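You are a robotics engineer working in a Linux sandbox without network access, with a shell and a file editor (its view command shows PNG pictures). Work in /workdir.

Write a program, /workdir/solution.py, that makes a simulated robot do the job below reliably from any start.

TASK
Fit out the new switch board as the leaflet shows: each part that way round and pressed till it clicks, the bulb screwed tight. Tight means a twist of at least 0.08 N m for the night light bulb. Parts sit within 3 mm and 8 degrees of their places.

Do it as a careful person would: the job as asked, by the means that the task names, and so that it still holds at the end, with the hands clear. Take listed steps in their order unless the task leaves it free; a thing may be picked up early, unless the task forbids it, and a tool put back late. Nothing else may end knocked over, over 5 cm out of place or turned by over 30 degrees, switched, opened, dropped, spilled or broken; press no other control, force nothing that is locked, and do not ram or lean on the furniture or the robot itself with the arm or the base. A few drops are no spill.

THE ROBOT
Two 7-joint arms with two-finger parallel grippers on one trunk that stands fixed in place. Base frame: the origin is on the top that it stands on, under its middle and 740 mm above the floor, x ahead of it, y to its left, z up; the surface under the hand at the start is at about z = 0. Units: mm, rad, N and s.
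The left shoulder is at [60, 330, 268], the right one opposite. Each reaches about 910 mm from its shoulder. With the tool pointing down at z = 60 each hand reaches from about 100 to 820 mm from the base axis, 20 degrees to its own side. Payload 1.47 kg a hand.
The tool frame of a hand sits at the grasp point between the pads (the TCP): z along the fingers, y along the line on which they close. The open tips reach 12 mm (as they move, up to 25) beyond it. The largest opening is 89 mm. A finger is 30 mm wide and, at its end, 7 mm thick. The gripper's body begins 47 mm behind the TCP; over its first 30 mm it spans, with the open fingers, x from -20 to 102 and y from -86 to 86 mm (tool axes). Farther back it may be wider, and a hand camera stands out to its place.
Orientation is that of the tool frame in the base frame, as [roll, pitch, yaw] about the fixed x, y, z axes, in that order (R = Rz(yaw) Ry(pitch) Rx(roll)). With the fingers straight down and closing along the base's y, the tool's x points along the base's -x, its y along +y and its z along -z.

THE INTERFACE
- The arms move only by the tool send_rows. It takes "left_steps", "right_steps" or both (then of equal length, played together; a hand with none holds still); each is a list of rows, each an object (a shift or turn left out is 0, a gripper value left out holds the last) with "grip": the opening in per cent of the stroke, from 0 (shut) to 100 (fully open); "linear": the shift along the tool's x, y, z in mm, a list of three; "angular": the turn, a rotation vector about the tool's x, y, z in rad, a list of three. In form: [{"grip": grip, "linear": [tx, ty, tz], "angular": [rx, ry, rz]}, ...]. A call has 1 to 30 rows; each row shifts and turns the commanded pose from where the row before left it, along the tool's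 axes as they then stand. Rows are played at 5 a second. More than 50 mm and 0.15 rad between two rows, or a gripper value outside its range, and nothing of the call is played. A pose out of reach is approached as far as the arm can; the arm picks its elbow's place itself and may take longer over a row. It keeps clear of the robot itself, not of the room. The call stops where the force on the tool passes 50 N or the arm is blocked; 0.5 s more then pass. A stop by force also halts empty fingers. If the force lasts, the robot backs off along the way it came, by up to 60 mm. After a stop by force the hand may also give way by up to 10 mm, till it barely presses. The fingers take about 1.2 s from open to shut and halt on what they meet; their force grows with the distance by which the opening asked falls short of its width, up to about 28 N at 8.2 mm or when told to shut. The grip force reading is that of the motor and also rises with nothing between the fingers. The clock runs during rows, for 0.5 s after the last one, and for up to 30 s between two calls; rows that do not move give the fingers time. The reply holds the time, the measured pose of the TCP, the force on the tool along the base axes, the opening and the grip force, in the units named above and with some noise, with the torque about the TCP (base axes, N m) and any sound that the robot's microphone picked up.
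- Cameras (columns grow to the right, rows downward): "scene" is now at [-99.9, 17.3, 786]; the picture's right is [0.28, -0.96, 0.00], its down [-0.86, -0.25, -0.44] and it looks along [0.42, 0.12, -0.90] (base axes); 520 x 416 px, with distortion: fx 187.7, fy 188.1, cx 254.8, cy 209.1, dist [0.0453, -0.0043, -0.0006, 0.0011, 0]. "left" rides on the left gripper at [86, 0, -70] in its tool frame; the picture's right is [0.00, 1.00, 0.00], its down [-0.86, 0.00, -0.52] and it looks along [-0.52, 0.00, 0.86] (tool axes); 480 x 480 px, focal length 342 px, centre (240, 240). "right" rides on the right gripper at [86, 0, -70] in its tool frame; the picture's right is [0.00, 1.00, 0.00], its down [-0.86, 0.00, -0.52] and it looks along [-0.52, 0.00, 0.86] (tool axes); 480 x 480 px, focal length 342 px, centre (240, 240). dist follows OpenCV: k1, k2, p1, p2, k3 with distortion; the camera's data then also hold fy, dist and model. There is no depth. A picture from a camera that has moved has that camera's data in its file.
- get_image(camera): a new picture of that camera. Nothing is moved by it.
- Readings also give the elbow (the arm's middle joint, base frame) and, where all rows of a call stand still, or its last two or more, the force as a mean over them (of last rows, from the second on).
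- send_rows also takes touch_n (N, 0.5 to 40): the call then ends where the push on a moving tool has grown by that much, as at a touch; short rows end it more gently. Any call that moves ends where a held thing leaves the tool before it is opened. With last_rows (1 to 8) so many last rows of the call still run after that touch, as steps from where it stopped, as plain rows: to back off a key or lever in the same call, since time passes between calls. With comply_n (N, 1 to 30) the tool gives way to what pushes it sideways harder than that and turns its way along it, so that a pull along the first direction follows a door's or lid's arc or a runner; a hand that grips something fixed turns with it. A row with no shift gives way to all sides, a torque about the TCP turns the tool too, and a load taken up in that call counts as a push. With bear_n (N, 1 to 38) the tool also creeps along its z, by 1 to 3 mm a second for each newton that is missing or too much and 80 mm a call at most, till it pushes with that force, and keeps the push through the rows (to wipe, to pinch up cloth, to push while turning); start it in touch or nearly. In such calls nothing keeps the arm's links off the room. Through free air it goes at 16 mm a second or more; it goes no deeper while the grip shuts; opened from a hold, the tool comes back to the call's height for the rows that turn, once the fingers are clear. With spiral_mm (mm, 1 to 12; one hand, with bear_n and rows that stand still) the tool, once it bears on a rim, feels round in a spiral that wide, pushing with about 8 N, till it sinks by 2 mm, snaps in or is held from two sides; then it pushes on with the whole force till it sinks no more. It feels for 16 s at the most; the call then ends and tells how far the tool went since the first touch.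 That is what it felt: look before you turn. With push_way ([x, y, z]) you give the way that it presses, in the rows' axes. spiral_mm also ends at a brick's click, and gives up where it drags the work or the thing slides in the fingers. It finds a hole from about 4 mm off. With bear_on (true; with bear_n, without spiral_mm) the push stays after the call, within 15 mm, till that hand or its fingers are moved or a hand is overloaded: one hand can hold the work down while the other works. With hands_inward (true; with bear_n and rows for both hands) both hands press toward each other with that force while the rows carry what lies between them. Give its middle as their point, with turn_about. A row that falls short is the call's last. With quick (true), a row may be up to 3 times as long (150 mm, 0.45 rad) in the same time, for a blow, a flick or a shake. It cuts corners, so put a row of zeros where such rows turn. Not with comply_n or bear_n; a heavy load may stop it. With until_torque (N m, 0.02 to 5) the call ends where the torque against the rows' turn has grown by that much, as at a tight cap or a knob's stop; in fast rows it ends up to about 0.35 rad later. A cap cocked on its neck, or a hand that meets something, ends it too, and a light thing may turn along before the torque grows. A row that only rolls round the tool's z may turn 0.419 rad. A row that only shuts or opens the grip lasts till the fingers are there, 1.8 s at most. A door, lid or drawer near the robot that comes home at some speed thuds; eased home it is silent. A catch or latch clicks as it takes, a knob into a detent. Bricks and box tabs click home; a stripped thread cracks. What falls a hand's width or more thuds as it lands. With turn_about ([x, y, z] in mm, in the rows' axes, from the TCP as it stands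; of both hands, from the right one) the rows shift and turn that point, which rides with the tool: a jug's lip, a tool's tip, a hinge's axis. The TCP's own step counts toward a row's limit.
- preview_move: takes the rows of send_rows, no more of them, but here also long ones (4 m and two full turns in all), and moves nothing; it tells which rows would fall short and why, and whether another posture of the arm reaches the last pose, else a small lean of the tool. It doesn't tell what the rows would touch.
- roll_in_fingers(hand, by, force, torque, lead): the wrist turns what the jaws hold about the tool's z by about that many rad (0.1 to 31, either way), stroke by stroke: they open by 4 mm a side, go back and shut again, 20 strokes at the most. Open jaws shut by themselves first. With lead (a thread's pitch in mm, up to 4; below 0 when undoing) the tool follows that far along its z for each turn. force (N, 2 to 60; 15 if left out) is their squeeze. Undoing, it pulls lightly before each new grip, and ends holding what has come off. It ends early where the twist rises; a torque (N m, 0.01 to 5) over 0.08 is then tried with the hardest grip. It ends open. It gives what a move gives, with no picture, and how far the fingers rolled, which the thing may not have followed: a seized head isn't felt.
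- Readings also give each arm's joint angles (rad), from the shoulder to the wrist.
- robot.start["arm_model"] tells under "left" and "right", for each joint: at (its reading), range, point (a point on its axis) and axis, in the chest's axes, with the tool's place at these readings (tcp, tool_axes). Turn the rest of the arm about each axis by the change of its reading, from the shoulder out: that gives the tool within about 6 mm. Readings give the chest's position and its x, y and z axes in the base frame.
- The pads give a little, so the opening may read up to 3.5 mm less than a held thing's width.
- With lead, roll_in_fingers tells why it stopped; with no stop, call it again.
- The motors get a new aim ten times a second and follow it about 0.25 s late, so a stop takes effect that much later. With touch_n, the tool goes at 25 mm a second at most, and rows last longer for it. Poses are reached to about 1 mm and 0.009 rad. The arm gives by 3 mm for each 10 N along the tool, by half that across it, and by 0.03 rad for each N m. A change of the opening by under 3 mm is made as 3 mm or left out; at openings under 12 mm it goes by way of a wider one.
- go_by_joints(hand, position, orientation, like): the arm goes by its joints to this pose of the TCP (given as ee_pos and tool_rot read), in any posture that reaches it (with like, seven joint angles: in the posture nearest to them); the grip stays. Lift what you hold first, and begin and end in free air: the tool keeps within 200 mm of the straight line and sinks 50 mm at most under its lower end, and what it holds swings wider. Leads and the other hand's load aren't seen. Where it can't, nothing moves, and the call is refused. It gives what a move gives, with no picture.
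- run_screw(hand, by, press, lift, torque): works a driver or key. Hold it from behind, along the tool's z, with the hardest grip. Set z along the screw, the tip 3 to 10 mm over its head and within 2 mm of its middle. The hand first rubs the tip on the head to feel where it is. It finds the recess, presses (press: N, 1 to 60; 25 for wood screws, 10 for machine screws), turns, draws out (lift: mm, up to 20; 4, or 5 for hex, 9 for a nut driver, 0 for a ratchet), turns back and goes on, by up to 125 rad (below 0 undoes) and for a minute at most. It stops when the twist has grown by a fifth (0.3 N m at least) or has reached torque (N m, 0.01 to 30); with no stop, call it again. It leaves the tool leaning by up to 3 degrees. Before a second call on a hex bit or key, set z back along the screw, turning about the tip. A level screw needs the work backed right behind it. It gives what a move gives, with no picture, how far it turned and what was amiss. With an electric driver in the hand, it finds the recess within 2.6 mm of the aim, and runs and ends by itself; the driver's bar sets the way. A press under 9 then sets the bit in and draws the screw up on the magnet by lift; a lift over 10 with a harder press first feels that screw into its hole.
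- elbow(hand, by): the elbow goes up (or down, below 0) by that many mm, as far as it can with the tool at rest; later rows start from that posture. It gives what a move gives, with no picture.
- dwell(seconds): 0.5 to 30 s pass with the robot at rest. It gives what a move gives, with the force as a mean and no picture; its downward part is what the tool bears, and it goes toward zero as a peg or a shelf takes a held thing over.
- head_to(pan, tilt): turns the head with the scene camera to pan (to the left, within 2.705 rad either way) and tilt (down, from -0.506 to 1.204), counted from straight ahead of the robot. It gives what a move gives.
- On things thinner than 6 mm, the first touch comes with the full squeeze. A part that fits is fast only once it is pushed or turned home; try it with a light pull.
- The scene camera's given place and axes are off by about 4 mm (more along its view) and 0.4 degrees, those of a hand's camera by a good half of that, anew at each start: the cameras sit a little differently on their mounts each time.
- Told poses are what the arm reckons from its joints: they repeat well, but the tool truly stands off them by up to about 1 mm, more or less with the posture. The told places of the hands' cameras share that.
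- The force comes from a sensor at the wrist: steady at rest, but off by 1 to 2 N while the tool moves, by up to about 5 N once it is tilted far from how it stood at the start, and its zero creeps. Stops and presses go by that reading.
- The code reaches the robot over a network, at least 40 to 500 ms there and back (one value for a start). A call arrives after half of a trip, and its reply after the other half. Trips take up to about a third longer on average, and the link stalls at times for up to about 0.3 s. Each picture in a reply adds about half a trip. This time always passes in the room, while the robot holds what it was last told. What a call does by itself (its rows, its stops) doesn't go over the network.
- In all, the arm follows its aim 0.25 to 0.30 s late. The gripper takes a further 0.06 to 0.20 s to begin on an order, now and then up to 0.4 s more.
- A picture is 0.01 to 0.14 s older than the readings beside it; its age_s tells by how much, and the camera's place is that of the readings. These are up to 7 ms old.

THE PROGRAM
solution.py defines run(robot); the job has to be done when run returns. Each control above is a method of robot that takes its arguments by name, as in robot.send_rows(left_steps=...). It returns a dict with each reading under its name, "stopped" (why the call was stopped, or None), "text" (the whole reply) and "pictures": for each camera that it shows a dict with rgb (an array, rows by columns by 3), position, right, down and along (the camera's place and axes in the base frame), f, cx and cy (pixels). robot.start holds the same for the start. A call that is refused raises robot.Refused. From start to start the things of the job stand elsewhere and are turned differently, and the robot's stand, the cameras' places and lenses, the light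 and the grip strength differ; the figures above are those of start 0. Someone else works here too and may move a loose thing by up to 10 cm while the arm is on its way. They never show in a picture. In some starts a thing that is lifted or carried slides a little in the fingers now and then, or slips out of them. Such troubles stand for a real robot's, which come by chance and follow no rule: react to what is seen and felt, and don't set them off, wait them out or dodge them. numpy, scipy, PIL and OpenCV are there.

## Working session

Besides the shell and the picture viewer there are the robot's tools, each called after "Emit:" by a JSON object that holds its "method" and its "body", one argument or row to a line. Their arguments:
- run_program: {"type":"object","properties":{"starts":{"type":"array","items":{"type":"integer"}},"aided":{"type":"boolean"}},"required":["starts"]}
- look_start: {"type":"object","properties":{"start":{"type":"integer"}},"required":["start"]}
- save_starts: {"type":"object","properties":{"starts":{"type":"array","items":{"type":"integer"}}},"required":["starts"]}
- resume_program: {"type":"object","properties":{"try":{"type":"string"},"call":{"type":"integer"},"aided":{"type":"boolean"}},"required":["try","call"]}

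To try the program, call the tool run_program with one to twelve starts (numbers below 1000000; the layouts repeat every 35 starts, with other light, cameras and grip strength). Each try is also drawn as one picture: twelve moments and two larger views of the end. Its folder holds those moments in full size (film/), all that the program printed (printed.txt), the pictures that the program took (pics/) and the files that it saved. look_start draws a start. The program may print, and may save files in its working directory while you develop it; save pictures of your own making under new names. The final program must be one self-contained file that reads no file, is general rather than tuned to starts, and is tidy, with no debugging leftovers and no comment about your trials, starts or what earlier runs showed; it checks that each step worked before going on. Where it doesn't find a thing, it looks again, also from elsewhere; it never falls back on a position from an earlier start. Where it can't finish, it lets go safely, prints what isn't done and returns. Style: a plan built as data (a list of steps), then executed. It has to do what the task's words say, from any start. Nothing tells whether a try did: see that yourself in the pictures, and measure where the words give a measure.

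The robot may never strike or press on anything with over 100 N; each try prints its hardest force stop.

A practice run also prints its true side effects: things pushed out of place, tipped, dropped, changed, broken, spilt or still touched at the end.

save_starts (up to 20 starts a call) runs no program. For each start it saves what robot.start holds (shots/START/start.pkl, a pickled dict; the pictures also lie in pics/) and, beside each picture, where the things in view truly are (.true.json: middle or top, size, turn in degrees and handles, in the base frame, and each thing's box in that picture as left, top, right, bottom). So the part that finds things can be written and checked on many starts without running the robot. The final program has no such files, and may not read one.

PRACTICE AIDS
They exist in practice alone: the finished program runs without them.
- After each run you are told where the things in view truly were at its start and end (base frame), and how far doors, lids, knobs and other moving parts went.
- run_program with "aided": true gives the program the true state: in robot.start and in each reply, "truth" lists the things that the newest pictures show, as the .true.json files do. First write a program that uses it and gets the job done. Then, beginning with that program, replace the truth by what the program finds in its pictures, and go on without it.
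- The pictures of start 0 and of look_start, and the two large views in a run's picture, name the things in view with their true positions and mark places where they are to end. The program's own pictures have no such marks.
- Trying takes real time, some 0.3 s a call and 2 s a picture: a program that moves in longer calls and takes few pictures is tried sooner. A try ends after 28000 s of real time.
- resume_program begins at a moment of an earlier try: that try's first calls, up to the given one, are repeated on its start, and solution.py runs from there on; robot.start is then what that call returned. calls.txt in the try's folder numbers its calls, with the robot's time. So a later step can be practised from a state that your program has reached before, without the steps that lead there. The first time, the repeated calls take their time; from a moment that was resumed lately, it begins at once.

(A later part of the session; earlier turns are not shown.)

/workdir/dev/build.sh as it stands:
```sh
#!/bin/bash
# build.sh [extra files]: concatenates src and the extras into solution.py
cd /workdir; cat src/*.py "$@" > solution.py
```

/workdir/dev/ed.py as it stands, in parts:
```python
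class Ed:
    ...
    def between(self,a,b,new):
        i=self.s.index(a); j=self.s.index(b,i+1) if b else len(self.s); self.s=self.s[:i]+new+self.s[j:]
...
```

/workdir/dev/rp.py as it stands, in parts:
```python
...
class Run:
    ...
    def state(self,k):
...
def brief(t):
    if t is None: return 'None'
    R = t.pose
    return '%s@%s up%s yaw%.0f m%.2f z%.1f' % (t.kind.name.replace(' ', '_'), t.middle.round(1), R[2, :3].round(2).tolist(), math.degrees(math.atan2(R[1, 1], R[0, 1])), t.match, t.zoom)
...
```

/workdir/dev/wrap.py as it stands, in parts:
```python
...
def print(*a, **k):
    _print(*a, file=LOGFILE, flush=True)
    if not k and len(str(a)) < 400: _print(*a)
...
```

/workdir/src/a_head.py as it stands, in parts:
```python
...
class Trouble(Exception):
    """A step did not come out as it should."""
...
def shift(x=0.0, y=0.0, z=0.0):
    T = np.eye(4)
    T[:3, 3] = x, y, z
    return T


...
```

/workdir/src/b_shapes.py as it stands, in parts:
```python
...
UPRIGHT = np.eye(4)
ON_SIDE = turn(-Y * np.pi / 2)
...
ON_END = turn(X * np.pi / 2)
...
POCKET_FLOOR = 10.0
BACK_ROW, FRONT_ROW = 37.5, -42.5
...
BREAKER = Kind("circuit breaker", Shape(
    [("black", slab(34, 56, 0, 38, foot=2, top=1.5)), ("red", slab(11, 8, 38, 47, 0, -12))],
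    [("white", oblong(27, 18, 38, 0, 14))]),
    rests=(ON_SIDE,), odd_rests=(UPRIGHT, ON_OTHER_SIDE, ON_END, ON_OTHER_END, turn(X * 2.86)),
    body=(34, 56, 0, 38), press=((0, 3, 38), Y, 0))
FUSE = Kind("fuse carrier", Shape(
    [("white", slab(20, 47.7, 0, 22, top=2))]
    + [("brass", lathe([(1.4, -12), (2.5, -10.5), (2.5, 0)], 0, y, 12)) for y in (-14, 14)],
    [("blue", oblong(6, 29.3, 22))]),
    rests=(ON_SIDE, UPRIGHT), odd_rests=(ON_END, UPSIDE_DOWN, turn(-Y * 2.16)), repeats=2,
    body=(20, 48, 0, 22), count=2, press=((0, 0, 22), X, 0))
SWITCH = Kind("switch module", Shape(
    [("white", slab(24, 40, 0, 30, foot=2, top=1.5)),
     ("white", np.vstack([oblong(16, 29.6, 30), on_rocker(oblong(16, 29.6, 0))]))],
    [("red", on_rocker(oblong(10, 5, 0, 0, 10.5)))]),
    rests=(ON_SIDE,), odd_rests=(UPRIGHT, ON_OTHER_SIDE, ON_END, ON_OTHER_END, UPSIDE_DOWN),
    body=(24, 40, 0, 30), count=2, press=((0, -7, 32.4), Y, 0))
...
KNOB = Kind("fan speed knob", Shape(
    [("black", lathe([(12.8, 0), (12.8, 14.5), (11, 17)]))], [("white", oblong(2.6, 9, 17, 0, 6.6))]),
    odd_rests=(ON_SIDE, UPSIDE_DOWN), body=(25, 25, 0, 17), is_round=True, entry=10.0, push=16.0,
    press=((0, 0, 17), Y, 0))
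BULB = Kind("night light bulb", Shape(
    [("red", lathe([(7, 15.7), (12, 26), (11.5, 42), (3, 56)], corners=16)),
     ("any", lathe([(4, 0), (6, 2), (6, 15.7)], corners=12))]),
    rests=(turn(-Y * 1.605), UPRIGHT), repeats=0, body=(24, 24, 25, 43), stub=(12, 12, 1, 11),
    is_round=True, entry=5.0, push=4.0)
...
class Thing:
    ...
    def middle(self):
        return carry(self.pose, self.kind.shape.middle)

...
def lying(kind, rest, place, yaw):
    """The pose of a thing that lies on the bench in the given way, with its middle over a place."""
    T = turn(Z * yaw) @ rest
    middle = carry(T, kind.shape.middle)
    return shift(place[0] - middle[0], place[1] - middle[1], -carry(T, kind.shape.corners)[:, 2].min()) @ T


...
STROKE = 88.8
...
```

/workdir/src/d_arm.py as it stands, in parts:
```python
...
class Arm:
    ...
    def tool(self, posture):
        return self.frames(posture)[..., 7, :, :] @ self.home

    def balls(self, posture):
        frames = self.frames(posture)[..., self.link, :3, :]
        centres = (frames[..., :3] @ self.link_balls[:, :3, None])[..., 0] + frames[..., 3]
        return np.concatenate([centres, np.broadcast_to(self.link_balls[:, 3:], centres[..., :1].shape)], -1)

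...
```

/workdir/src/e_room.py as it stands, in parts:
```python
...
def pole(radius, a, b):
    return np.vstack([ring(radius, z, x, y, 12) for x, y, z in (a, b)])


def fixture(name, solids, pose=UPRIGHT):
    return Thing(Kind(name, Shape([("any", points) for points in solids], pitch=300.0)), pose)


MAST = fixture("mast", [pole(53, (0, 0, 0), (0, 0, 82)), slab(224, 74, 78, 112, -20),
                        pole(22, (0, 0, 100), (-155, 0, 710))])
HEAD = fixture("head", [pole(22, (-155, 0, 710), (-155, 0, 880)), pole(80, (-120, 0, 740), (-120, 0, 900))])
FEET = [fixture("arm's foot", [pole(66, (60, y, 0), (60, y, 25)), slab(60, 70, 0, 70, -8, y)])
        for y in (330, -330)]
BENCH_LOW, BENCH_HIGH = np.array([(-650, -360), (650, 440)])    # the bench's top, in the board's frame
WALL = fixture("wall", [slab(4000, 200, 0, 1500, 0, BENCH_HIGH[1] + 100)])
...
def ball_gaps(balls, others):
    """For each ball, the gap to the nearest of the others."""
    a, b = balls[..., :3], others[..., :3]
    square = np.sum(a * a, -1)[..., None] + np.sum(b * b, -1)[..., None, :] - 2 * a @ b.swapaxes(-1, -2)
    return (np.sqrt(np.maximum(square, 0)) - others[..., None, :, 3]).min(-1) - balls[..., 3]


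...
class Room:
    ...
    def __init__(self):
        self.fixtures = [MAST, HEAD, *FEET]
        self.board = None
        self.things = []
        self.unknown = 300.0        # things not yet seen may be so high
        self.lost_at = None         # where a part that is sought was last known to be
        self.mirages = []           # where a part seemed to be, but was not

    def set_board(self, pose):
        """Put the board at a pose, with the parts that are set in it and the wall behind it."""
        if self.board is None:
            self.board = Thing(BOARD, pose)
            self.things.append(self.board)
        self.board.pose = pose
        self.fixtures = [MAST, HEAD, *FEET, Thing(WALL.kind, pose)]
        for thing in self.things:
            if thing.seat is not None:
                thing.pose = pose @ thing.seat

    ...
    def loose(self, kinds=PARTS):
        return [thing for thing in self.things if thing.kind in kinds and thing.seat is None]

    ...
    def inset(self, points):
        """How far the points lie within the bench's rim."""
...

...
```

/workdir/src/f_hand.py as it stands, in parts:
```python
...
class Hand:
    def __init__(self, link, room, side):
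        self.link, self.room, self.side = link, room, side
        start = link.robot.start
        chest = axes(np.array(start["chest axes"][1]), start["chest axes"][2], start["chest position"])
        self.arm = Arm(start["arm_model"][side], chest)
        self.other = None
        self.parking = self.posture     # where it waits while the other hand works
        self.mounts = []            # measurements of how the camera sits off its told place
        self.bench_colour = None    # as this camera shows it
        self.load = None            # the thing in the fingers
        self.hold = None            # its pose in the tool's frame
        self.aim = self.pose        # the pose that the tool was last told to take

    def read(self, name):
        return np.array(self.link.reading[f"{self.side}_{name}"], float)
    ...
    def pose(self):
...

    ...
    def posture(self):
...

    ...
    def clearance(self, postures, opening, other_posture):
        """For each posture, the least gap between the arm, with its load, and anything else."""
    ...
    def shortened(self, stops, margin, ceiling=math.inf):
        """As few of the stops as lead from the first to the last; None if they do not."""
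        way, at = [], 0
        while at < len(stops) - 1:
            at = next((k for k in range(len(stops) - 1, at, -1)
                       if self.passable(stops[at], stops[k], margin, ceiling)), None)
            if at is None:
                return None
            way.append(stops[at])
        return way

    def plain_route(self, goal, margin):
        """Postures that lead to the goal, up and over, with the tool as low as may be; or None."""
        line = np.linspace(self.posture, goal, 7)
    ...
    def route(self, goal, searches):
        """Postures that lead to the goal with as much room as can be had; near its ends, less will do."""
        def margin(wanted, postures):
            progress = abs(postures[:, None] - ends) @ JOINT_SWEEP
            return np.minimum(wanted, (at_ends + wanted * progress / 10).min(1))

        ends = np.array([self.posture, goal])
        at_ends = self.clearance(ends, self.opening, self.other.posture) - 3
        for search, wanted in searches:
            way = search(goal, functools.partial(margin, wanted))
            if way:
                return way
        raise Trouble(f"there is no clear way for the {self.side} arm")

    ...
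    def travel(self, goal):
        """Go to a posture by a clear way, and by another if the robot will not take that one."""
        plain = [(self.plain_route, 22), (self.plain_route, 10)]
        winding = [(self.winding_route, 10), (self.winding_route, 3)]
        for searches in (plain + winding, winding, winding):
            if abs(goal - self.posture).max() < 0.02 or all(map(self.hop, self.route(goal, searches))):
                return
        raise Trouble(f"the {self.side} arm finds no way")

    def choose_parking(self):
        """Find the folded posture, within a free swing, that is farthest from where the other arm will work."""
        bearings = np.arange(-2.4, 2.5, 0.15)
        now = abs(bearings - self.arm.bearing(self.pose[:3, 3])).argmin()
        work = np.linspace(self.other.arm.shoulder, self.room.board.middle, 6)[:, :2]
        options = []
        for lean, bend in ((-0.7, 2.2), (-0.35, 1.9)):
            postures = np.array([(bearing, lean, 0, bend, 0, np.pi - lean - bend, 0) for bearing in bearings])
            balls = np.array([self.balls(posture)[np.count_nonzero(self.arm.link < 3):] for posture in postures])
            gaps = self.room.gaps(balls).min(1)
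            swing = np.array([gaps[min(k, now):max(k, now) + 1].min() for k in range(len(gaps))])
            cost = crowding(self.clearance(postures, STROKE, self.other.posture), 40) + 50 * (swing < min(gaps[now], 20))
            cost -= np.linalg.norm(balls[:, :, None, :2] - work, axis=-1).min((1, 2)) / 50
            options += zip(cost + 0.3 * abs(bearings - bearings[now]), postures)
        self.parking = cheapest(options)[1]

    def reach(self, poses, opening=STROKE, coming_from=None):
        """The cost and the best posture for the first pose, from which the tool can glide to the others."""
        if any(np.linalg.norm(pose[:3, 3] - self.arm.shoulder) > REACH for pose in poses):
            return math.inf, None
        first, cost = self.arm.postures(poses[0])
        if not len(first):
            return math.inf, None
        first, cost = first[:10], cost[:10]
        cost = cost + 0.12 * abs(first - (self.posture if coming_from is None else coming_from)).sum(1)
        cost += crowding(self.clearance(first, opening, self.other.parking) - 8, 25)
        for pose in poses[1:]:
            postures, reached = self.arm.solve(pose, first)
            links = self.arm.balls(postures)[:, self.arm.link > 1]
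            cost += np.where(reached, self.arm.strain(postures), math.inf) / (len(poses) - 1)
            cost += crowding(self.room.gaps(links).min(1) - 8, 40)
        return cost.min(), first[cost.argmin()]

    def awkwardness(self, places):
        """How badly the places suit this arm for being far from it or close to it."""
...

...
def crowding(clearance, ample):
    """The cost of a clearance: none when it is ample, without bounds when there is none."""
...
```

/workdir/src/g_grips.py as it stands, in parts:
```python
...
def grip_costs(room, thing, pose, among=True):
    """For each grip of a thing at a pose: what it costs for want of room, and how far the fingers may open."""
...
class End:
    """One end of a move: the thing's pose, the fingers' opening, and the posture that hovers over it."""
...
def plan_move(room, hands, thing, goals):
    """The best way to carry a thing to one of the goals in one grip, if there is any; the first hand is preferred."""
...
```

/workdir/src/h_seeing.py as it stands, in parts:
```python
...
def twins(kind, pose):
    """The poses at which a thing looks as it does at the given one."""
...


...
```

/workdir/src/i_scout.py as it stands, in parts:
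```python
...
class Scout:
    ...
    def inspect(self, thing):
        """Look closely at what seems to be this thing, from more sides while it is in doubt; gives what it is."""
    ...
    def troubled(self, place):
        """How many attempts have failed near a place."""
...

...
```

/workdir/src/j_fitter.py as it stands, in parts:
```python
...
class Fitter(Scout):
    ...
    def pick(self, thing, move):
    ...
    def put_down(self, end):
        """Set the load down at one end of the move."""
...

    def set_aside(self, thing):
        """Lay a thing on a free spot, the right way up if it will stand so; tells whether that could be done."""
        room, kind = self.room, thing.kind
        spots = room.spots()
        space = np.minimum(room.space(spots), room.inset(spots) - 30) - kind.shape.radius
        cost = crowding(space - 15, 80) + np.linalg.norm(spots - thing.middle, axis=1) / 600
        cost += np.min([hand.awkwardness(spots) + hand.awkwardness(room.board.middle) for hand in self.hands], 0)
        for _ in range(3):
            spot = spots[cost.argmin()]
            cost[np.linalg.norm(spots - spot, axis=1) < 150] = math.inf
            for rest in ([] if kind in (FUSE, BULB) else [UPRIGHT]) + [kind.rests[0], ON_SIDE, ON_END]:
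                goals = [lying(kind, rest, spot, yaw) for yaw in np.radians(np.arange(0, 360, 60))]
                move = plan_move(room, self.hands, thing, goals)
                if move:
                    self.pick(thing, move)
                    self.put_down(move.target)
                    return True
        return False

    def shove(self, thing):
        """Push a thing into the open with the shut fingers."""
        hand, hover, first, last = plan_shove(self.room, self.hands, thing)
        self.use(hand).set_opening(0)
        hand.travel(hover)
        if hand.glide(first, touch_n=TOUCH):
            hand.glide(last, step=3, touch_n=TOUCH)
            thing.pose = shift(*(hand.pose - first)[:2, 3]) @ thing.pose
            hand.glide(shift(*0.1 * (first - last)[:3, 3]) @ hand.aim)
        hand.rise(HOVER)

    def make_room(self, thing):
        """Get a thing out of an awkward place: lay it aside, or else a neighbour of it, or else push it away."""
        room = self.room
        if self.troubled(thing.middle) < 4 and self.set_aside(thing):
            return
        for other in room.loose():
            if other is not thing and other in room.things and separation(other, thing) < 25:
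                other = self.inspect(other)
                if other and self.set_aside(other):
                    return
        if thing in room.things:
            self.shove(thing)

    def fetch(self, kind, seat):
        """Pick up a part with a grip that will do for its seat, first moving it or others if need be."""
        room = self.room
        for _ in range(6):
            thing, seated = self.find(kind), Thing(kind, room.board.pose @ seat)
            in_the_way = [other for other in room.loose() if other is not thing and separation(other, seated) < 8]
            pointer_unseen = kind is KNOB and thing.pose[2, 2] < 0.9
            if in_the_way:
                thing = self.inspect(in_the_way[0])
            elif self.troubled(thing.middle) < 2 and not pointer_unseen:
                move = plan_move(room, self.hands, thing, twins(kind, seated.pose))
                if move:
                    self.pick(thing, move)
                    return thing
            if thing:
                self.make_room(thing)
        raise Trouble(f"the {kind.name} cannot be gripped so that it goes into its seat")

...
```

```bash
cd /workdir && cat src/g_grips.py
```

```text
# ---------------------------------------------------------------------------- grips

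STEEPEST_LEAN = math.radians(66)
HOVER = 62.0                    # how high the hand stops over its aim
SHOVE = 50.0                    # how far a part is pushed out of a tight place
PLAYS = (7.0, 4.0, 2.2)         # how far each open finger may stand off a part


@dataclass
class Grips:
    """The ways to grip a kind of part: the tool's poses in the part's frame."""
    poses: np.ndarray
    widths: np.ndarray
    costs: np.ndarray


def grips_on(kind, body):
    """The grips on one place of a part: the tool's pose, the width between the pads, and the cost."""
    width, length, low, high = body
    size = np.array([width, length, high - low])
    ways = [(heading(bearing), Z) for bearing in np.radians(np.arange(0, 360, 30 if kind.is_round else 90))]
    if kind is not FUSE and body is kind.body:
        ways += [(Z, X), (-Z, X)]
    for across, up in ways:
        beside, centre = np.cross(up, across), Z * (low + high) / 2
        span, breadth, height = abs(np.array([across, beside, up])) @ size
        if kind.is_round:
            span, breadth, height = width, 6.0, 6.0 if across[2] else height
        if across[2]:
            span, centre = 2 * kind.shape.half[2], kind.shape.middle
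        if span > STROKE - 10:
            continue
        face = centre + along(-beside * breadth / 2, beside * breadth / 2, 2)[0][:, None]
        face = (face + along(-up * height / 2, up * height / 2, 1.5)[0]).reshape(-1, 3)
        wider = kind.shape.edge[abs((kind.shape.edge - centre) @ across) > span / 2 + 1]
        long = breadth > STROKE
        leans = (-15, 0, 15) if long else np.arange(-180, 180, 15 if kind.is_round or across[2] else 7.5)
        asides = (0, -20, 20, -45, 45, -75, 75) if long else (0, -4, 4, -8, 8)
        for lean, aside, depth in itertools.product(np.radians(leans), asides, (-9, -7, -5, -2, 1, 4, 8)):
            tips = axes(across, -up * math.cos(lean) - beside * math.sin(lean), centre) @ shift(aside, 0, depth)
            covered = between_pads(tips, face, -1)
            share = covered.mean() * max(1, breadth * height / 700)
            if share > (0.55 + 0.4 * abs(across[2]) if kind.is_round else 0.14) and not between_pads(tips, wider, 2).any():
                off_centre = abs((face[covered].mean(0) - centre) @ beside)
                cost = 3 * (1 - min(share, 0.8)) + 0.05 * off_centre + 0.02 * abs(aside)
                yield tips @ shift(z=-tip_reach(span)), span, cost + 3 * abs(across[2]) + 4 * (body is kind.stub)


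def between_pads(tips, points, grow):
    """Which points lie between the pads, grown by so much, if the finger tips are at this pose."""
    local = carry(inverse(tips), points)
    return (abs(local[:, 0]) < PAD_WIDTH / 2 + grow) & (local[:, 2] < grow)


@functools.lru_cache(None)
def grips_of(kind):
    found = [grip for body in (kind.body, kind.stub) if body for grip in grips_on(kind, body)]
    poses, widths, costs = map(np.array, zip(*found))
    return Grips(poses, widths.round(), costs - costs.min())


def tightness(room, tools, balls, thing):
    """For each pose of the tool, the cost of how near its balls come to anything but this thing."""
    doubt = 1.2 + 0.035 * np.minimum(np.linalg.norm(balls[:, [0, 2]] - (0, 20), axis=1), 150)
    return crowding((room.gaps(carry_balls(tools, balls), [thing]) / doubt).min(1) - 1, 2.5)


def grip_costs(room, thing, pose, among=True):
    """For each grip of a thing at a pose: what it costs for want of room, and how far the fingers may open."""
    grips = grips_of(thing.kind)
    tools = pose @ grips.poses
    lean = np.arccos(np.clip(-tools[:, 2, 2], -1, 1))
    costs, openings = np.full(len(tools), math.inf), grips.widths.copy()
    for width, play in itertools.product(np.unique(grips.widths), PLAYS):
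        which = np.flatnonzero(among & (lean < STEEPEST_LEAN) & (grips.widths == width) & (costs > 3 / play))
        shut = hand_balls(width)
        balls = np.vstack([hand_balls(width + 2 * play), shut[shut[:, 3] == PAD_THICKNESS / 2]])
        cost = tightness(room, tools[which], balls, thing) + 3 / play
        better = cost < costs[which]
        costs[which[better]], openings[which[better]] = cost[better], width + 2 * play
    return costs + lean + 0.5 * lean ** 2, openings


@dataclass
class End:
    """One end of a move: the thing's pose, the fingers' opening, and the posture that hovers over it."""
    pose: np.ndarray
    opening: float
    hover: np.ndarray


@dataclass
class Move:
    cost: float
    hand: Hand
    grip: np.ndarray
    width: float
    source: End
    target: End


def plan_move(room, hands, thing, goals):
    """The best way to carry a thing to one of the goals in one grip, if there is any; the first hand is preferred."""
    grips, options, best = grips_of(thing.kind), [], None
    at_source, openings = grip_costs(room, thing, thing.pose)
    at_source += grips.costs
    among = at_source < min(np.sort(at_source)[min(4000 // len(goals), len(at_source) - 1)], 100)
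    for goal in goals:
        at_goal, goal_openings = grip_costs(room, thing, goal, among)
        costs = at_source + at_goal
        while np.isfinite(costs.min()):
            k = costs.argmin()
            options.append((costs[k], k, goal, goal_openings[k]))
            costs[np.sum(grips.poses[:, :3, :3] * grips.poses[k, :3, :3], (1, 2)) > 2.94] = math.inf
    for cost, k, goal, goal_opening in sorted(options, key=lambda option: option[0])[:40]:
        here, there = thing.pose @ grips.poses[k], goal @ grips.poses[k]
        for hand, reluctance in zip(hands, (0.0, 1.5)):
            if best and cost + reluctance + 1.0 > best.cost:
                continue
            first_cost, first = hand.reach([shift(z=HOVER) @ here, here])
            if np.isfinite(first_cost):
                second_cost, second = hand.reach([shift(z=HOVER) @ there, there], goal_opening, first)
                total = cost + reluctance + first_cost + second_cost
                if total < (best.cost if best else math.inf):
                    best = Move(total, hand, grips.poses[k], grips.widths[k],
                                End(thing.pose, openings[k], first), End(goal, goal_opening, second))
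    return best


def shoves(room, thing, way):
    """The ways to push a thing along a direction with the shut fingers: the cost and the tool's first pose."""
    balls, side, back = hand_balls(0), np.cross(Z, way), inverse(thing.pose)
    leans = [0 * Z] + [slope * toward for slope in (0.4, 0.9) for toward in (way, -way, side, -side)]
    for closing, lean, aside in itertools.product((way, -way, side, -side), leans, (0, -9, 9, -18, 18)):
        tool = axes(closing, lean - Z, thing.middle + aside * side) @ shift(z=-tip_reach(0))
        tool[2, 3] += thing.bottom + 5 - (carry(tool, balls[:, :3])[:, 2] - balls[:, 3]).min()
        while (thing.kind.shape.distance(carry(back @ tool, balls[:, :3])) - balls[:, 3]).min() < 3:
            tool[:3, 3] -= 3 * way
        track = np.array([shift(*way * distance) @ tool for distance in np.linspace(0, SHOVE, 4)])
        yield tightness(room, track, balls, thing).max() + 2 * np.linalg.norm(lean) + 0.1 * abs(aside), tool


def plan_shove(room, hands, thing):
    """The best way to push a thing into the open: the hand, its hovering posture, the tool's first and last pose."""
    def space(*offsets):
        return min(room.space(points + offset, [thing]).min() for offset in offsets)

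    points, options = carry(thing.pose, thing.kind.shape.edge[::3]), []
    for way in map(heading, np.radians(np.arange(0, 360, 22.5))):
        end = way * SHOVE
        if space(0.2 * end, 0.5 * end, end) > min(space(0), 3) - 1.5 and room.inset(thing.middle + end) > 40:
            gain = min(space(end, end + 50 * Z, end + 100 * Z), 40) / 8
            options += [(cost - gain, tool, shift(*end) @ tool) for cost, tool in shoves(room, thing, way)]
    best = (math.inf,)
    for cost, first, last in sorted(options, key=lambda option: option[0])[:40]:
        for hand in hands:
            if cost + 2 < best[0]:
                effort, hover = hand.reach([shift(z=HOVER) @ first, first, last], 0)
                best = cheapest([best, (cost + effort, hand, hover, first, last)])
    if len(best) == 1:
        raise Trouble(f"there is no room to get at the {thing.kind.name}")
    return best[1:]
```

```bash
cd /workdir/dev && cat > t30.py <<'E'
from rp import *
f,v=Run('17.17').state(58); room=f.room
th=min(room.loose([SWITCH]),key=lambda t:t.middle[0]); print(brief(th))
m=plan_move(room,f.hands,th,[room.board.pose@shift(-43,FRONT_ROW,POCKET_FLOOR)]); h=m.hand
print(h.side,h.posture.round(2),m.source.hover.round(2),m.target.hover.round(2))
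print(h.arm.tool(m.source.hover).round(2)); print(h.arm.balls(m.source.hover).round(0)[::3])
print(h.clearance(np.array([h.posture,m.source.hover]),STROKE,h.other.posture))
E
python3 t30.py
```

```text
switch_module@[-44.8 151.7  12. ] up[1.0, 0.0, 0.0] yaw90 m0.87 z1.9
right [ 0.54  0.41  1.4   2.07 -0.46  1.05 -1.76] [-0.19 -0.84  2.08  1.86  0.12  1.09 -1.25] [-1.72  0.65  1.66  2.67  0.06  1.16 -2.23]
[[ -0.79  -0.01   0.61 -68.  ]
 [ -0.01   1.     0.   151.51]
 [ -0.61   0.    -0.79  93.79]
 [  0.     0.     0.     1.  ]]
[[  60. -330.   18.   50.]
 [  60. -330.  126.   50.]
 [  60. -330.  268.   54.]
 [  74. -256.  268.   52.]
 [  -2. -242.  338.   52.]
 [ -49. -309.  369.   48.]
 [-118. -278.  422.   52.]
 [-142. -230.  465.   52.]
 [-154. -159.  492.   50.]
 [-210. -131.  441.   50.]
 [-208.  -48.  385.   46.]
 [-165.   43.  365.   42.]
 [-199.   79.  304.   44.]
 [-203.  151.  270.   44.]]
[25.07 33.7 ]
```

```bash
cd /workdir/dev && cat > /tmp/e.py <<'E'
from ed import Ed
with Ed('e_') as e:
    e('''BENCH_LOW, BENCH_HIGH =''','''NO_WAY_ROUND = fixture("space behind the mast", [np.vstack([pole(20, (0, 0, 100), (-155, 0, 710)),
                                                            pole(20, (-900, 0, 0), (-900, 0, 900))])])
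FIXTURES = [MAST, HEAD, *FEET, NO_WAY_ROUND]
BENCH_LOW, BENCH_HIGH =''')
    e("self.fixtures = [MAST, HEAD, *FEET]\n","self.fixtures = list(FIXTURES)\n")
    e("self.fixtures = [MAST, HEAD, *FEET, Thing","self.fixtures = [*FIXTURES, Thing")
with Ed('f_') as e:
    e('''        self.aim = self.pose        # the pose that the tool was last told to take
''','''        self.aim = self.pose        # the pose that the tool was last told to take
        self.dead_ends = []         # postures to which no way was found
''')
    e('''            if way:
                return way
        raise Trouble(f"there is no clear way for the {self.side} arm")
''','''            if way:
                return way
        return None
''')
    e('''as much room as can be had; near its ends, less will do."""''','''as much room as can be had, though less near its ends; or None."""''')
    e.between('''        plain = [(self.plain_route, 22)''','''    def choose_parking''','''        if abs(goal - self.posture).max() < 0.02:
            return
        plain = [(self.plain_route, 22), (self.plain_route, 10)]
        winding = [(self.winding_route, 10), (self.winding_route, 3)]
        for searches in (plain + winding, winding, winding):
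            way = self.route(goal, searches)
            if way is None:
                break
            if all(map(self.hop, way)):
                return
        self.dead_ends.append(goal)
        raise Trouble(f"there is no clear way for the {self.side} arm")

''')
    e('''        first, cost = first[:10], cost[:10]
''','''        first, cost = first[:10], cost[:10] + sum(15 * (abs(first[:10] - end).max(1) < 0.7) for end in self.dead_ends)
''')
with Ed('g_') as e:
    e('''def plan_move(room, hands, thing, goals):
    """The best way to carry a thing to one of the goals in one grip, if there is any; the first hand is preferred."""''',
'''def plan_move(room, hands, thing, source, goals):
    """The best way, if any, to carry a thing from a pose to one of the goals in one grip; the first hand is preferred."""''')
    e("grip_costs(room, thing, thing.pose)","grip_costs(room, thing, source)")
    e("here, there = thing.pose @","here, there = source @")
    e("End(thing.pose, openings[k], first)","End(source, openings[k], first)")
    e('''def shoves(room''','''def ways_aside(room, hands, thing):
    """Moves that lay a thing on a free spot, the right way up if it will stand so; the handiest come first."""
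    kind, spots = thing.kind, room.spots()
    space = np.minimum(room.space(spots), room.inset(spots) - 30) - kind.shape.radius
    above = np.column_stack([spots + 200 * Z, np.zeros(len(spots))])
    columns = np.vstack([hand.arm.link_balls[hand.arm.link == 0] for hand in hands])
    headroom = np.minimum(room.space(above[:, :3]), ball_gaps(above, columns))
    cost = crowding(space - 15, 80) + 2 * crowding(headroom, 220) + np.linalg.norm(spots - thing.middle, axis=1) / 900
    cost += np.min([hand.awkwardness(spots) + hand.awkwardness(room.board.middle) for hand in hands], 0)
    for _ in range(4):
        spot = spots[cost.argmin()]
        cost[np.linalg.norm(spots - spot, axis=1) < 150] = math.inf
        for rest in ([] if kind in (FUSE, BULB) else [UPRIGHT]) + [kind.rests[0], ON_SIDE, ON_END]:
            goals = [lying(kind, rest, spot, yaw) for yaw in np.radians(np.arange(0, 360, 60))]
            for _ in range(4):
                move = plan_move(room, hands, thing, thing.pose, goals)
                if move is None:
                    break
                yield move
                goals = [goal for goal in goals if goal is not move.target.pose]


def shoves(room''')
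with Ed('j_') as e:
    e.between('''    def set_aside(''','''    def shove(''','''    def set_aside(self, thing, seats=()):
        """Lay a thing aside, if possible where it can be gripped for one of these seats; tells whether it moved."""
        room, moves = self.room, []
        for move in itertools.islice(ways_aside(room, self.hands, thing), 16):
            moves.append(move)
            if not seats or plan_move(room, self.hands, thing, move.target.pose, seats):
                moves = [move]
                break
        if moves:
            self.pick(thing, moves[0])
            self.put_down(moves[0].target)
        return bool(moves)

''')
    e("def make_room(self, thing):","def make_room(self, thing, seats=()):")
    e("< 4 and self.set_aside(thing):","< 4 and self.set_aside(thing, seats):")
    e.between('''            pointer_unseen = ''','''        raise Trouble(f"the {kind.name} cannot be gripped''','''            seats, pointer_unseen = twins(kind, seated.pose), kind is KNOB and thing.pose[2, 2] < 0.9
            if in_the_way:
                thing, seats = self.inspect(in_the_way[0]), ()
            elif self.troubled(thing.middle) < 2 and not pointer_unseen:
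                move = plan_move(room, self.hands, thing, thing.pose, seats)
                if move:
                    self.pick(thing, move)
                    return thing
            if thing:
                self.make_room(thing, seats)
''')
E
cat ed.py; python3 /tmp/e.py 2>&1 || (cp /tmp/e.py e_tmp.py; python3 e_tmp.py); cat ../src/b_shapes.py | sed -n 120,350p
```

```text
class Ed:
    def __init__(self,name):
        import glob; self.path=glob.glob(f'/workdir/src/{name}*.py')[0]; self.s=open(self.path).read()
    def __enter__(self): return self
    def __call__(self,a,b,n=1):
        assert self.s.count(a)==n,(self.s.count(a),a); self.s=self.s.replace(a,b)
    def between(self,a,b,new):
        i=self.s.index(a); j=self.s.index(b,i+1) if b else len(self.s); self.s=self.s[:i]+new+self.s[j:]
    def __exit__(self,e,*_):
        if not e: open(self.path,'w').write(self.s)
Traceback (most recent call last):
  File "/tmp/e.py", line 1, in <module>
    from ed import Ed
ModuleNotFoundError: No module named 'ed'
        seen = seen[~self.hides(self.edge[seen], eye, -0.3)]
        return seen, self.length[seen] * np.where(outline | self.drawn, 1.0, 0.4)[seen]

    def faces_seen(self, eye):
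        """Indices of the face samples that show from the eye, and their apparent areas."""
        facing = np.sum(unit(eye - self.face) * self.normal, 1)
        seen = np.flatnonzero(facing > 0.1)
        seen = seen[~self.hides(self.face[seen], eye, -0.3)]
        return seen, self.area[seen] * facing[seen]


class Outline:
    """Points of edges that always show, and their directions; it stands in for a Shape without colours."""

    def __init__(self, edge, way):
        self.edge, self.way = np.array(edge), np.array(way)
        self.middle = self.edge.mean(0)

    def edges_seen(self, _eye):
        return np.arange(len(self.edge)), np.ones(len(self.edge))


UPRIGHT = np.eye(4)
ON_SIDE = turn(-Y * np.pi / 2)
ON_OTHER_SIDE = turn(Y * np.pi / 2)
ON_END = turn(X * np.pi / 2)
ON_OTHER_END = turn(-X * np.pi / 2)
UPSIDE_DOWN = turn(Y * np.pi)


@dataclass(eq=False)
class Kind:
    """A sort of thing. Its axes are those of the board once it is fitted."""
    name: str
    shape: Shape
    rests: tuple = (UPRIGHT,)       # the ways in which it usually lies
    odd_rests: tuple = ()           # other ways in which it can lie
    repeats: int = 1                # it looks the same so many times in a turn about z; 0: round
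    body: tuple = ()                # where it may be gripped: width, length, lowest and highest z
    stub: tuple = ()                # the same for a thinner place that will do at a pinch
    is_round: bool = False
    floors: tuple = ()              # the heights at which other things can rest on it
    count: int = 1                  # how many there are
    entry: float = 12.0             # how deep it goes into its seat
    push: float = 30.0              # how hard it may be pushed while it is gripped
    press: tuple = ()               # for a press with the finger tips: where, their line, their opening


def socket_marks():
    return [("spot", ring(2.8, 30, x, y, 8)) for x in (-9.5, 9.5) for y in (-4, 4)]


def dial_marks():
    dots = zip((40, 0, -40, -140, 180, 140), (0.8, 1.0, 1.2, 1.4, 1.6, 1.8))
    pointer = np.array([[-3.8, 17.6, 30], [0, 13.5, 30], [3.8, 17.6, 30]])
    return [("red", pointer)] + [("spot", ring(radius, 30, *18 * heading(np.radians(angle))[:2], 6))
                                 for angle, radius in dots]


def on_rocker(points):
    return points + np.outer(32.7 + 0.1 * points[:, 1], Z)


def on_leaflet(points):
    return carry(shift(0, -97, 4) @ turn(X * np.radians(60)), points)


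BOARD_TOP = 22.0
POCKET_FLOOR = 10.0
BACK_ROW, FRONT_ROW = 37.5, -42.5
MODULE_WIDTHS = {-85: 24, -43: 24, 12: 46, 78: 46}

BOARD = Kind("board", Shape(
    [("beige", slab(250, 165, 0, BOARD_TOP)),
     ("black", lathe([(19, 22), (19, 24)], 78, BACK_ROW)),
     ("black", lathe([(14, 24), (14, 40)], 78, BACK_ROW))]
    + [("white", slab(24, 54, BOARD_TOP, 36, x, BACK_ROW)) for x in (-33, 14)]
    + [("beige", slab(22, 24, 0, 3, x)) for x in (-136, 136)],
    [("spot", oblong(34.8, 56.8, BOARD_TOP, -88, BACK_ROW)), ("any", ring(6.3, 40, 78, BACK_ROW, 12))]
    + [("spot", oblong(width + 0.8, 40.8, BOARD_TOP, x, FRONT_ROW)) for x, width in MODULE_WIDTHS.items()]
    + [("spot", oblong(6.4, 6.4, 36, x, BACK_ROW + y)) for x in (-33, 14) for y in (-14, 14)],
    pitch=6.0), floors=(POCKET_FLOOR, BOARD_TOP, 36))
LEAFLET = Kind("leaflet", Shape(
    [("any", np.vstack([on_leaflet(oblong(420, 300, 0, 0, 150)), oblong(420, 192, 0)]))],
    [("any", on_leaflet(oblong(400, 87, 0, 0, 137.5))), ("any", on_leaflet(oblong(200, 174, 0, 0, 181))),
     ("beige", on_leaflet(oblong(103, 39, 0, 101, 59))), ("brown", on_leaflet(oblong(95, 24, 0, 101, 28))),
     ("beige", on_leaflet(carry(shift(-99, 49) @ turn(-Z * 0.27), oblong(96, 52, 0)))),
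     ("beige", on_leaflet(carry(shift(-151, 224) @ turn(-Z * 0.27), oblong(78, 42, 0))))],
    pitch=15.0))
BLOCK = Kind("parts block", Shape([("brown", slab(170, 80, 0, 24))], pitch=6.0), repeats=2, floors=(12, 24))
BREAKER = Kind("circuit breaker", Shape(
    [("black", slab(34, 56, 0, 38, foot=2, top=1.5)), ("red", slab(11, 8, 38, 47, 0, -12))],
    [("white", oblong(27, 18, 38, 0, 14))]),
    rests=(ON_SIDE,), odd_rests=(UPRIGHT, ON_OTHER_SIDE, ON_END, ON_OTHER_END, turn(X * 2.86)),
    body=(34, 56, 0, 38), press=((0, 3, 38), Y, 0))
FUSE = Kind("fuse carrier", Shape(
    [("white", slab(20, 47.7, 0, 22, top=2))]
    + [("brass", lathe([(1.4, -12), (2.5, -10.5), (2.5, 0)], 0, y, 12)) for y in (-14, 14)],
    [("blue", oblong(6, 29.3, 22))]),
    rests=(ON_SIDE, UPRIGHT), odd_rests=(ON_END, UPSIDE_DOWN, turn(-Y * 2.16)), repeats=2,
    body=(20, 48, 0, 22), count=2, press=((0, 0, 22), X, 0))
SWITCH = Kind("switch module", Shape(
    [("white", slab(24, 40, 0, 30, foot=2, top=1.5)),
     ("white", np.vstack([oblong(16, 29.6, 30), on_rocker(oblong(16, 29.6, 0))]))],
    [("red", on_rocker(oblong(10, 5, 0, 0, 10.5)))]),
    rests=(ON_SIDE,), odd_rests=(UPRIGHT, ON_OTHER_SIDE, ON_END, ON_OTHER_END, UPSIDE_DOWN),
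    body=(24, 40, 0, 30), count=2, press=((0, -7, 32.4), Y, 0))
SOCKET = Kind("socket module", Shape([("white", slab(46, 40, 0, 30, foot=2, top=1.5))], socket_marks()),
              odd_rests=(ON_SIDE, ON_END, UPSIDE_DOWN), repeats=2,
              body=(46, 40, 0, 30), press=((0, 0, 30), Y, 0))
FAN = Kind("fan speed module", Shape(
    [("grey", slab(46, 40, 0, 30, foot=2, top=1.5)),
     ("any", lathe([(3, 30), (3, 40), (2.2, 41)], corners=12))],
    dial_marks()),
    odd_rests=(ON_SIDE, ON_OTHER_SIDE, ON_END, ON_OTHER_END), body=(46, 40, 0, 30), press=((0, 0, 30), Y, 16))
FRAME = Kind("face frame", Shape(
    [("brown", slab(226, 56, 0, 15))],
    [("any", oblong(width + 1.2, 41.2, 15, x)) for x, width in MODULE_WIDTHS.items()], pitch=5.0),
    odd_rests=(ON_END, ON_OTHER_END), body=(226, 56, 0, 15), entry=18.0, press=((-21, 0, 15), X, 0))
KNOB = Kind("fan speed knob", Shape(
    [("black", lathe([(12.8, 0), (12.8, 14.5), (11, 17)]))], [("white", oblong(2.6, 9, 17, 0, 6.6))]),
    odd_rests=(ON_SIDE, UPSIDE_DOWN), body=(25, 25, 0, 17), is_round=True, entry=10.0, push=16.0,
    press=((0, 0, 17), Y, 0))
BULB = Kind("night light bulb", Shape(
    [("red", lathe([(7, 15.7), (12, 26), (11.5, 42), (3, 56)], corners=16)),
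     ("any", lathe([(4, 0), (6, 2), (6, 15.7)], corners=12))]),
    rests=(turn(-Y * 1.605), UPRIGHT), repeats=0, body=(24, 24, 25, 43), stub=(12, 12, 1, 11),
    is_round=True, entry=5.0, push=4.0)
PARTS = (BREAKER, FUSE, SWITCH, SOCKET, FAN, FRAME, KNOB, BULB)


@dataclass(eq=False)
class Thing:
    kind: Kind
    pose: np.ndarray
    zoom: float = 0.0               # pixels to the mm of the best look at it
    match: float = 0.0              # how well it matched then, up to 1
    seat: np.ndarray = None         # its pose on the board, once it has been set in

    @property
    def middle(self):
        return carry(self.pose, self.kind.shape.middle)

    @property
    def bottom(self):
        return carry(self.pose, self.kind.shape.corners)[:, 2].min()

    def hides(self, points, eye, grow=1.0):
        back = inverse(self.pose)
        return self.kind.shape.hides(carry(back, points), carry(back, eye), grow)


def usual_rests(kind):
    return kind.rests


def all_rests(kind):
    return kind.rests + kind.odd_rests


def leaning_rests(kind):
    """The ways in which a thing may lean on another."""
    angles = np.radians((-12, -6, 6, 12) if kind is FRAME else np.arange(0, 360, 22.5))
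    return [rest @ turn(axis * angle) for rest, axis in ((UPRIGHT, X), (UPRIGHT, Y), (ON_SIDE, Z)) for angle in angles]


def lies_flat(thing):
    """Whether a thing lies on the bench in one of the ways in which it can lie by itself."""
    return thing.bottom < 3 and any(thing.pose[2, :3] @ rest[2, :3] > 0.999 for rest in all_rests(thing.kind))


def lying(kind, rest, place, yaw):
    """The pose of a thing that lies on the bench in the given way, with its middle over a place."""
    T = turn(Z * yaw) @ rest
    middle = carry(T, kind.shape.middle)
    return shift(place[0] - middle[0], place[1] - middle[1], -carry(T, kind.shape.corners)[:, 2].min()) @ T


# ---------------------------------------------------------------------------- the gripper's shape

STROKE = 88.8
PAD_WIDTH, PAD_LENGTH, PAD_THICKNESS = 31.0, 40.0, 6.4
CAMERA = axes(-X, (-0.5172, 0, 0.8559), (85.7, 0, -69.75))      # where it is meant to sit on the tool


def tip_reach(opening):
    """How far the finger tips reach beyond the TCP; the fingers swing on 55 mm links."""
    return math.sqrt(55 ** 2 - (opening / 2 - 9) ** 2) - 29.8


def fingers(opening):
    """The fingers as the hand's own camera sees them."""
    tip, solids = tip_reach(opening), []
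    for side in (-1, 1):
        inner = side * opening / 2
        solids += [slab(PAD_WIDTH, PAD_THICKNESS, tip - PAD_LENGTH, tip, 0, inner + side * PAD_THICKNESS / 2),
                   slab(17, 7, tip - PAD_LENGTH, tip - 8, 0, inner + side * 9.5),
                   np.vstack([oblong(30, 16, tip - PAD_LENGTH, 0, inner + side * 10),
                              oblong(30, 38, tip - 72, 0, inner * 0.6 + side * 32)])]
    return Kind("fingers", Shape([("any", points) for points in solids], pitch=40.0))


def finger_outline(opening):
    """The edges of the fingers that stand out against the background."""
    lines = np.array([[(15.45, 2.2, -1.17), (15.45, 5.6, -1.17)], [(16.95, 6.46, -2), (17.0, 6.46, -14)],
                      [(10.95, 0, -1.0), (-10.05, 0, -1.08)], [(-14.22, 0, -4.1), (-14.12, 0, -30.1)],
                      [(10.5, 12.21, -13), (10.56, 12.21, -30)]]) + (0, opening / 2, tip_reach(opening) - 0.5)
    sampled = [along(*line * (1, side, 1), 1.0) for side in (-1, 1) for line in lines]
    return Outline(*zip(*[(point, way) for points, way, _ in sampled for point in points]))


def hand_balls(opening):
    """Balls (x, y, z, radius) that fill the hand, in the tool's frame; the pads come first."""
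    tip, half, r = tip_reach(opening), opening / 2, PAD_THICKNESS / 2
    balls = []
    for side in (-1, 1):
        balls += [(x, side * (half + r), tip - back, r)
                  for x in np.linspace(r - PAD_WIDTH / 2, PAD_WIDTH / 2 - r, 7)
                  for back in np.linspace(r, PAD_LENGTH - r, 8) if abs(x) > 12 or back < 9]
    for side in (-1, 1):
        balls += [(x, side * (half + 9), tip - back, 4.3) for x in (-4.5, 4.5) for back in range(13, 41, 6)]
        balls += [(x, side * (half + 11), tip - 47, 7) for x in (-8, 0, 8)]
        balls += [(0, side * (half + out), tip - back, 11) for out, back in ((24, 60), (36, 72))]
    balls += [(x, y, -60, 14) for x in (-10, 10) for y in range(-40, 41, 16)]
    balls += [(0, y, z, radius) for y in (-25, 0, 25) for z, radius in ((-82, 30), (-108, 34), (-135, 38))]
    balls += [(-48, y, z, 11) for y in (-7, 7) for z in (-92, -109)]
    balls += [(x, y, z, 9) for y in (-6, 6) for x, z in ((85, -81), (94, -75), (100, -85), (90, -90))]
    balls += [(70, 0, -100, 9), (52, 0, -112, 9), (0, 0, -170, 45), (0, 0, -215, 42), (0, 0, -255, 42)]
    return np.array(balls, float)
```

```bash
cd /workdir && rm -f dev/e_tmp.py && dev/build.sh dev/wrap.py && cd dev && cat > t30.py <<'E'
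from rp import *
for n,k,kind,seat in (('17.17',58,SWITCH,(-43,FRONT_ROW,POCKET_FLOOR)),('17.17',13,BREAKER,(-88,BACK_ROW,POCKET_FLOOR))):
    f,v=Run(n).state(k); room=f.room
    th=min(room.loose([kind]),key=lambda t:t.middle[0]); print(brief(th)); t0=time.time()
    seats=[room.board.pose@shift(*seat)]
    m=plan_move(room,f.hands,th,th.pose,seats); print(m and m.cost,time.time()-t0)
    f.pick=lambda t,m:print('pick',m.hand.side,m.cost,m.width,m.target.pose[:3,3]); f.put_down=lambda e:0; t0=time.time(); print(f.set_aside(th,seats),time.time()-t0)
E
python3 t30.py; cat lib.py | head -20
```

```text
switch_module@[-44.8 151.7  12. ] up[1.0, 0.0, 0.0] yaw90 m0.87 z1.9
14.61731224528724 1.484266996383667
pick left 7.860742610211899 40.0 [267.06 182.57   0.  ]
True 3.939188003540039
circuit_breaker@[  70.8 -101.5   17. ] up[1.0, 0.0, 0.0] yaw167 m0.86 z1.9
None 1.8248281478881836
pick right 4.401385666931021 56.0 [ 628.02 -430.84   17.  ]
True 4.8905229568481445
import glob, glob as _g, pickle, json, time, os, sys
for _f in sorted(_g.glob('/workdir/src/*.py')):
    exec(compile(open(_f).read(), _f, 'exec'))
sys.path.insert(0,'/workdir/dev')
from util import load, save, tile, plane, rect
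np.set_printoptions(precision=2, suppress=True, linewidth=170)
def overlay(view, things, sc=2, crop=None, size=None, gamma=1.0, label=None, dots=True):
    im=cv2.resize(view.rgb,None,fx=sc,fy=sc,interpolation=cv2.INTER_CUBIC)
    if gamma!=1: im=(255*(im/255.)**gamma).astype(np.uint8)
    for t in things:
        P,a,w=edge_samples(view,t.kind.shape,t.pose,[o for o in things if o is not t])
        if dots:
          for u in (view.pixels(P)+.5)*sc-.5:
            if abs(u).max()<1e4: cv2.circle(im,tuple((u*16).astype(int)),12,(0,255,0),-1,cv2.LINE_AA,4)
        if crop is None:
            u=(view.pixels(t.middle)*sc)
            if abs(u).max()<1e4: cv2.putText(im,t.kind.name[:6]+t.kind.name[-2:]+' %.2f'%t.match,tuple(u.astype(int)+[10,-15]),0,.45,(255,255,0),1)
    if crop is not None:
        c=(view.pixels(crop)+.5)*sc
        im=cv2.getRectSubPix(im,(size,size),tuple(map(float,np.round(c)+.5)))
```

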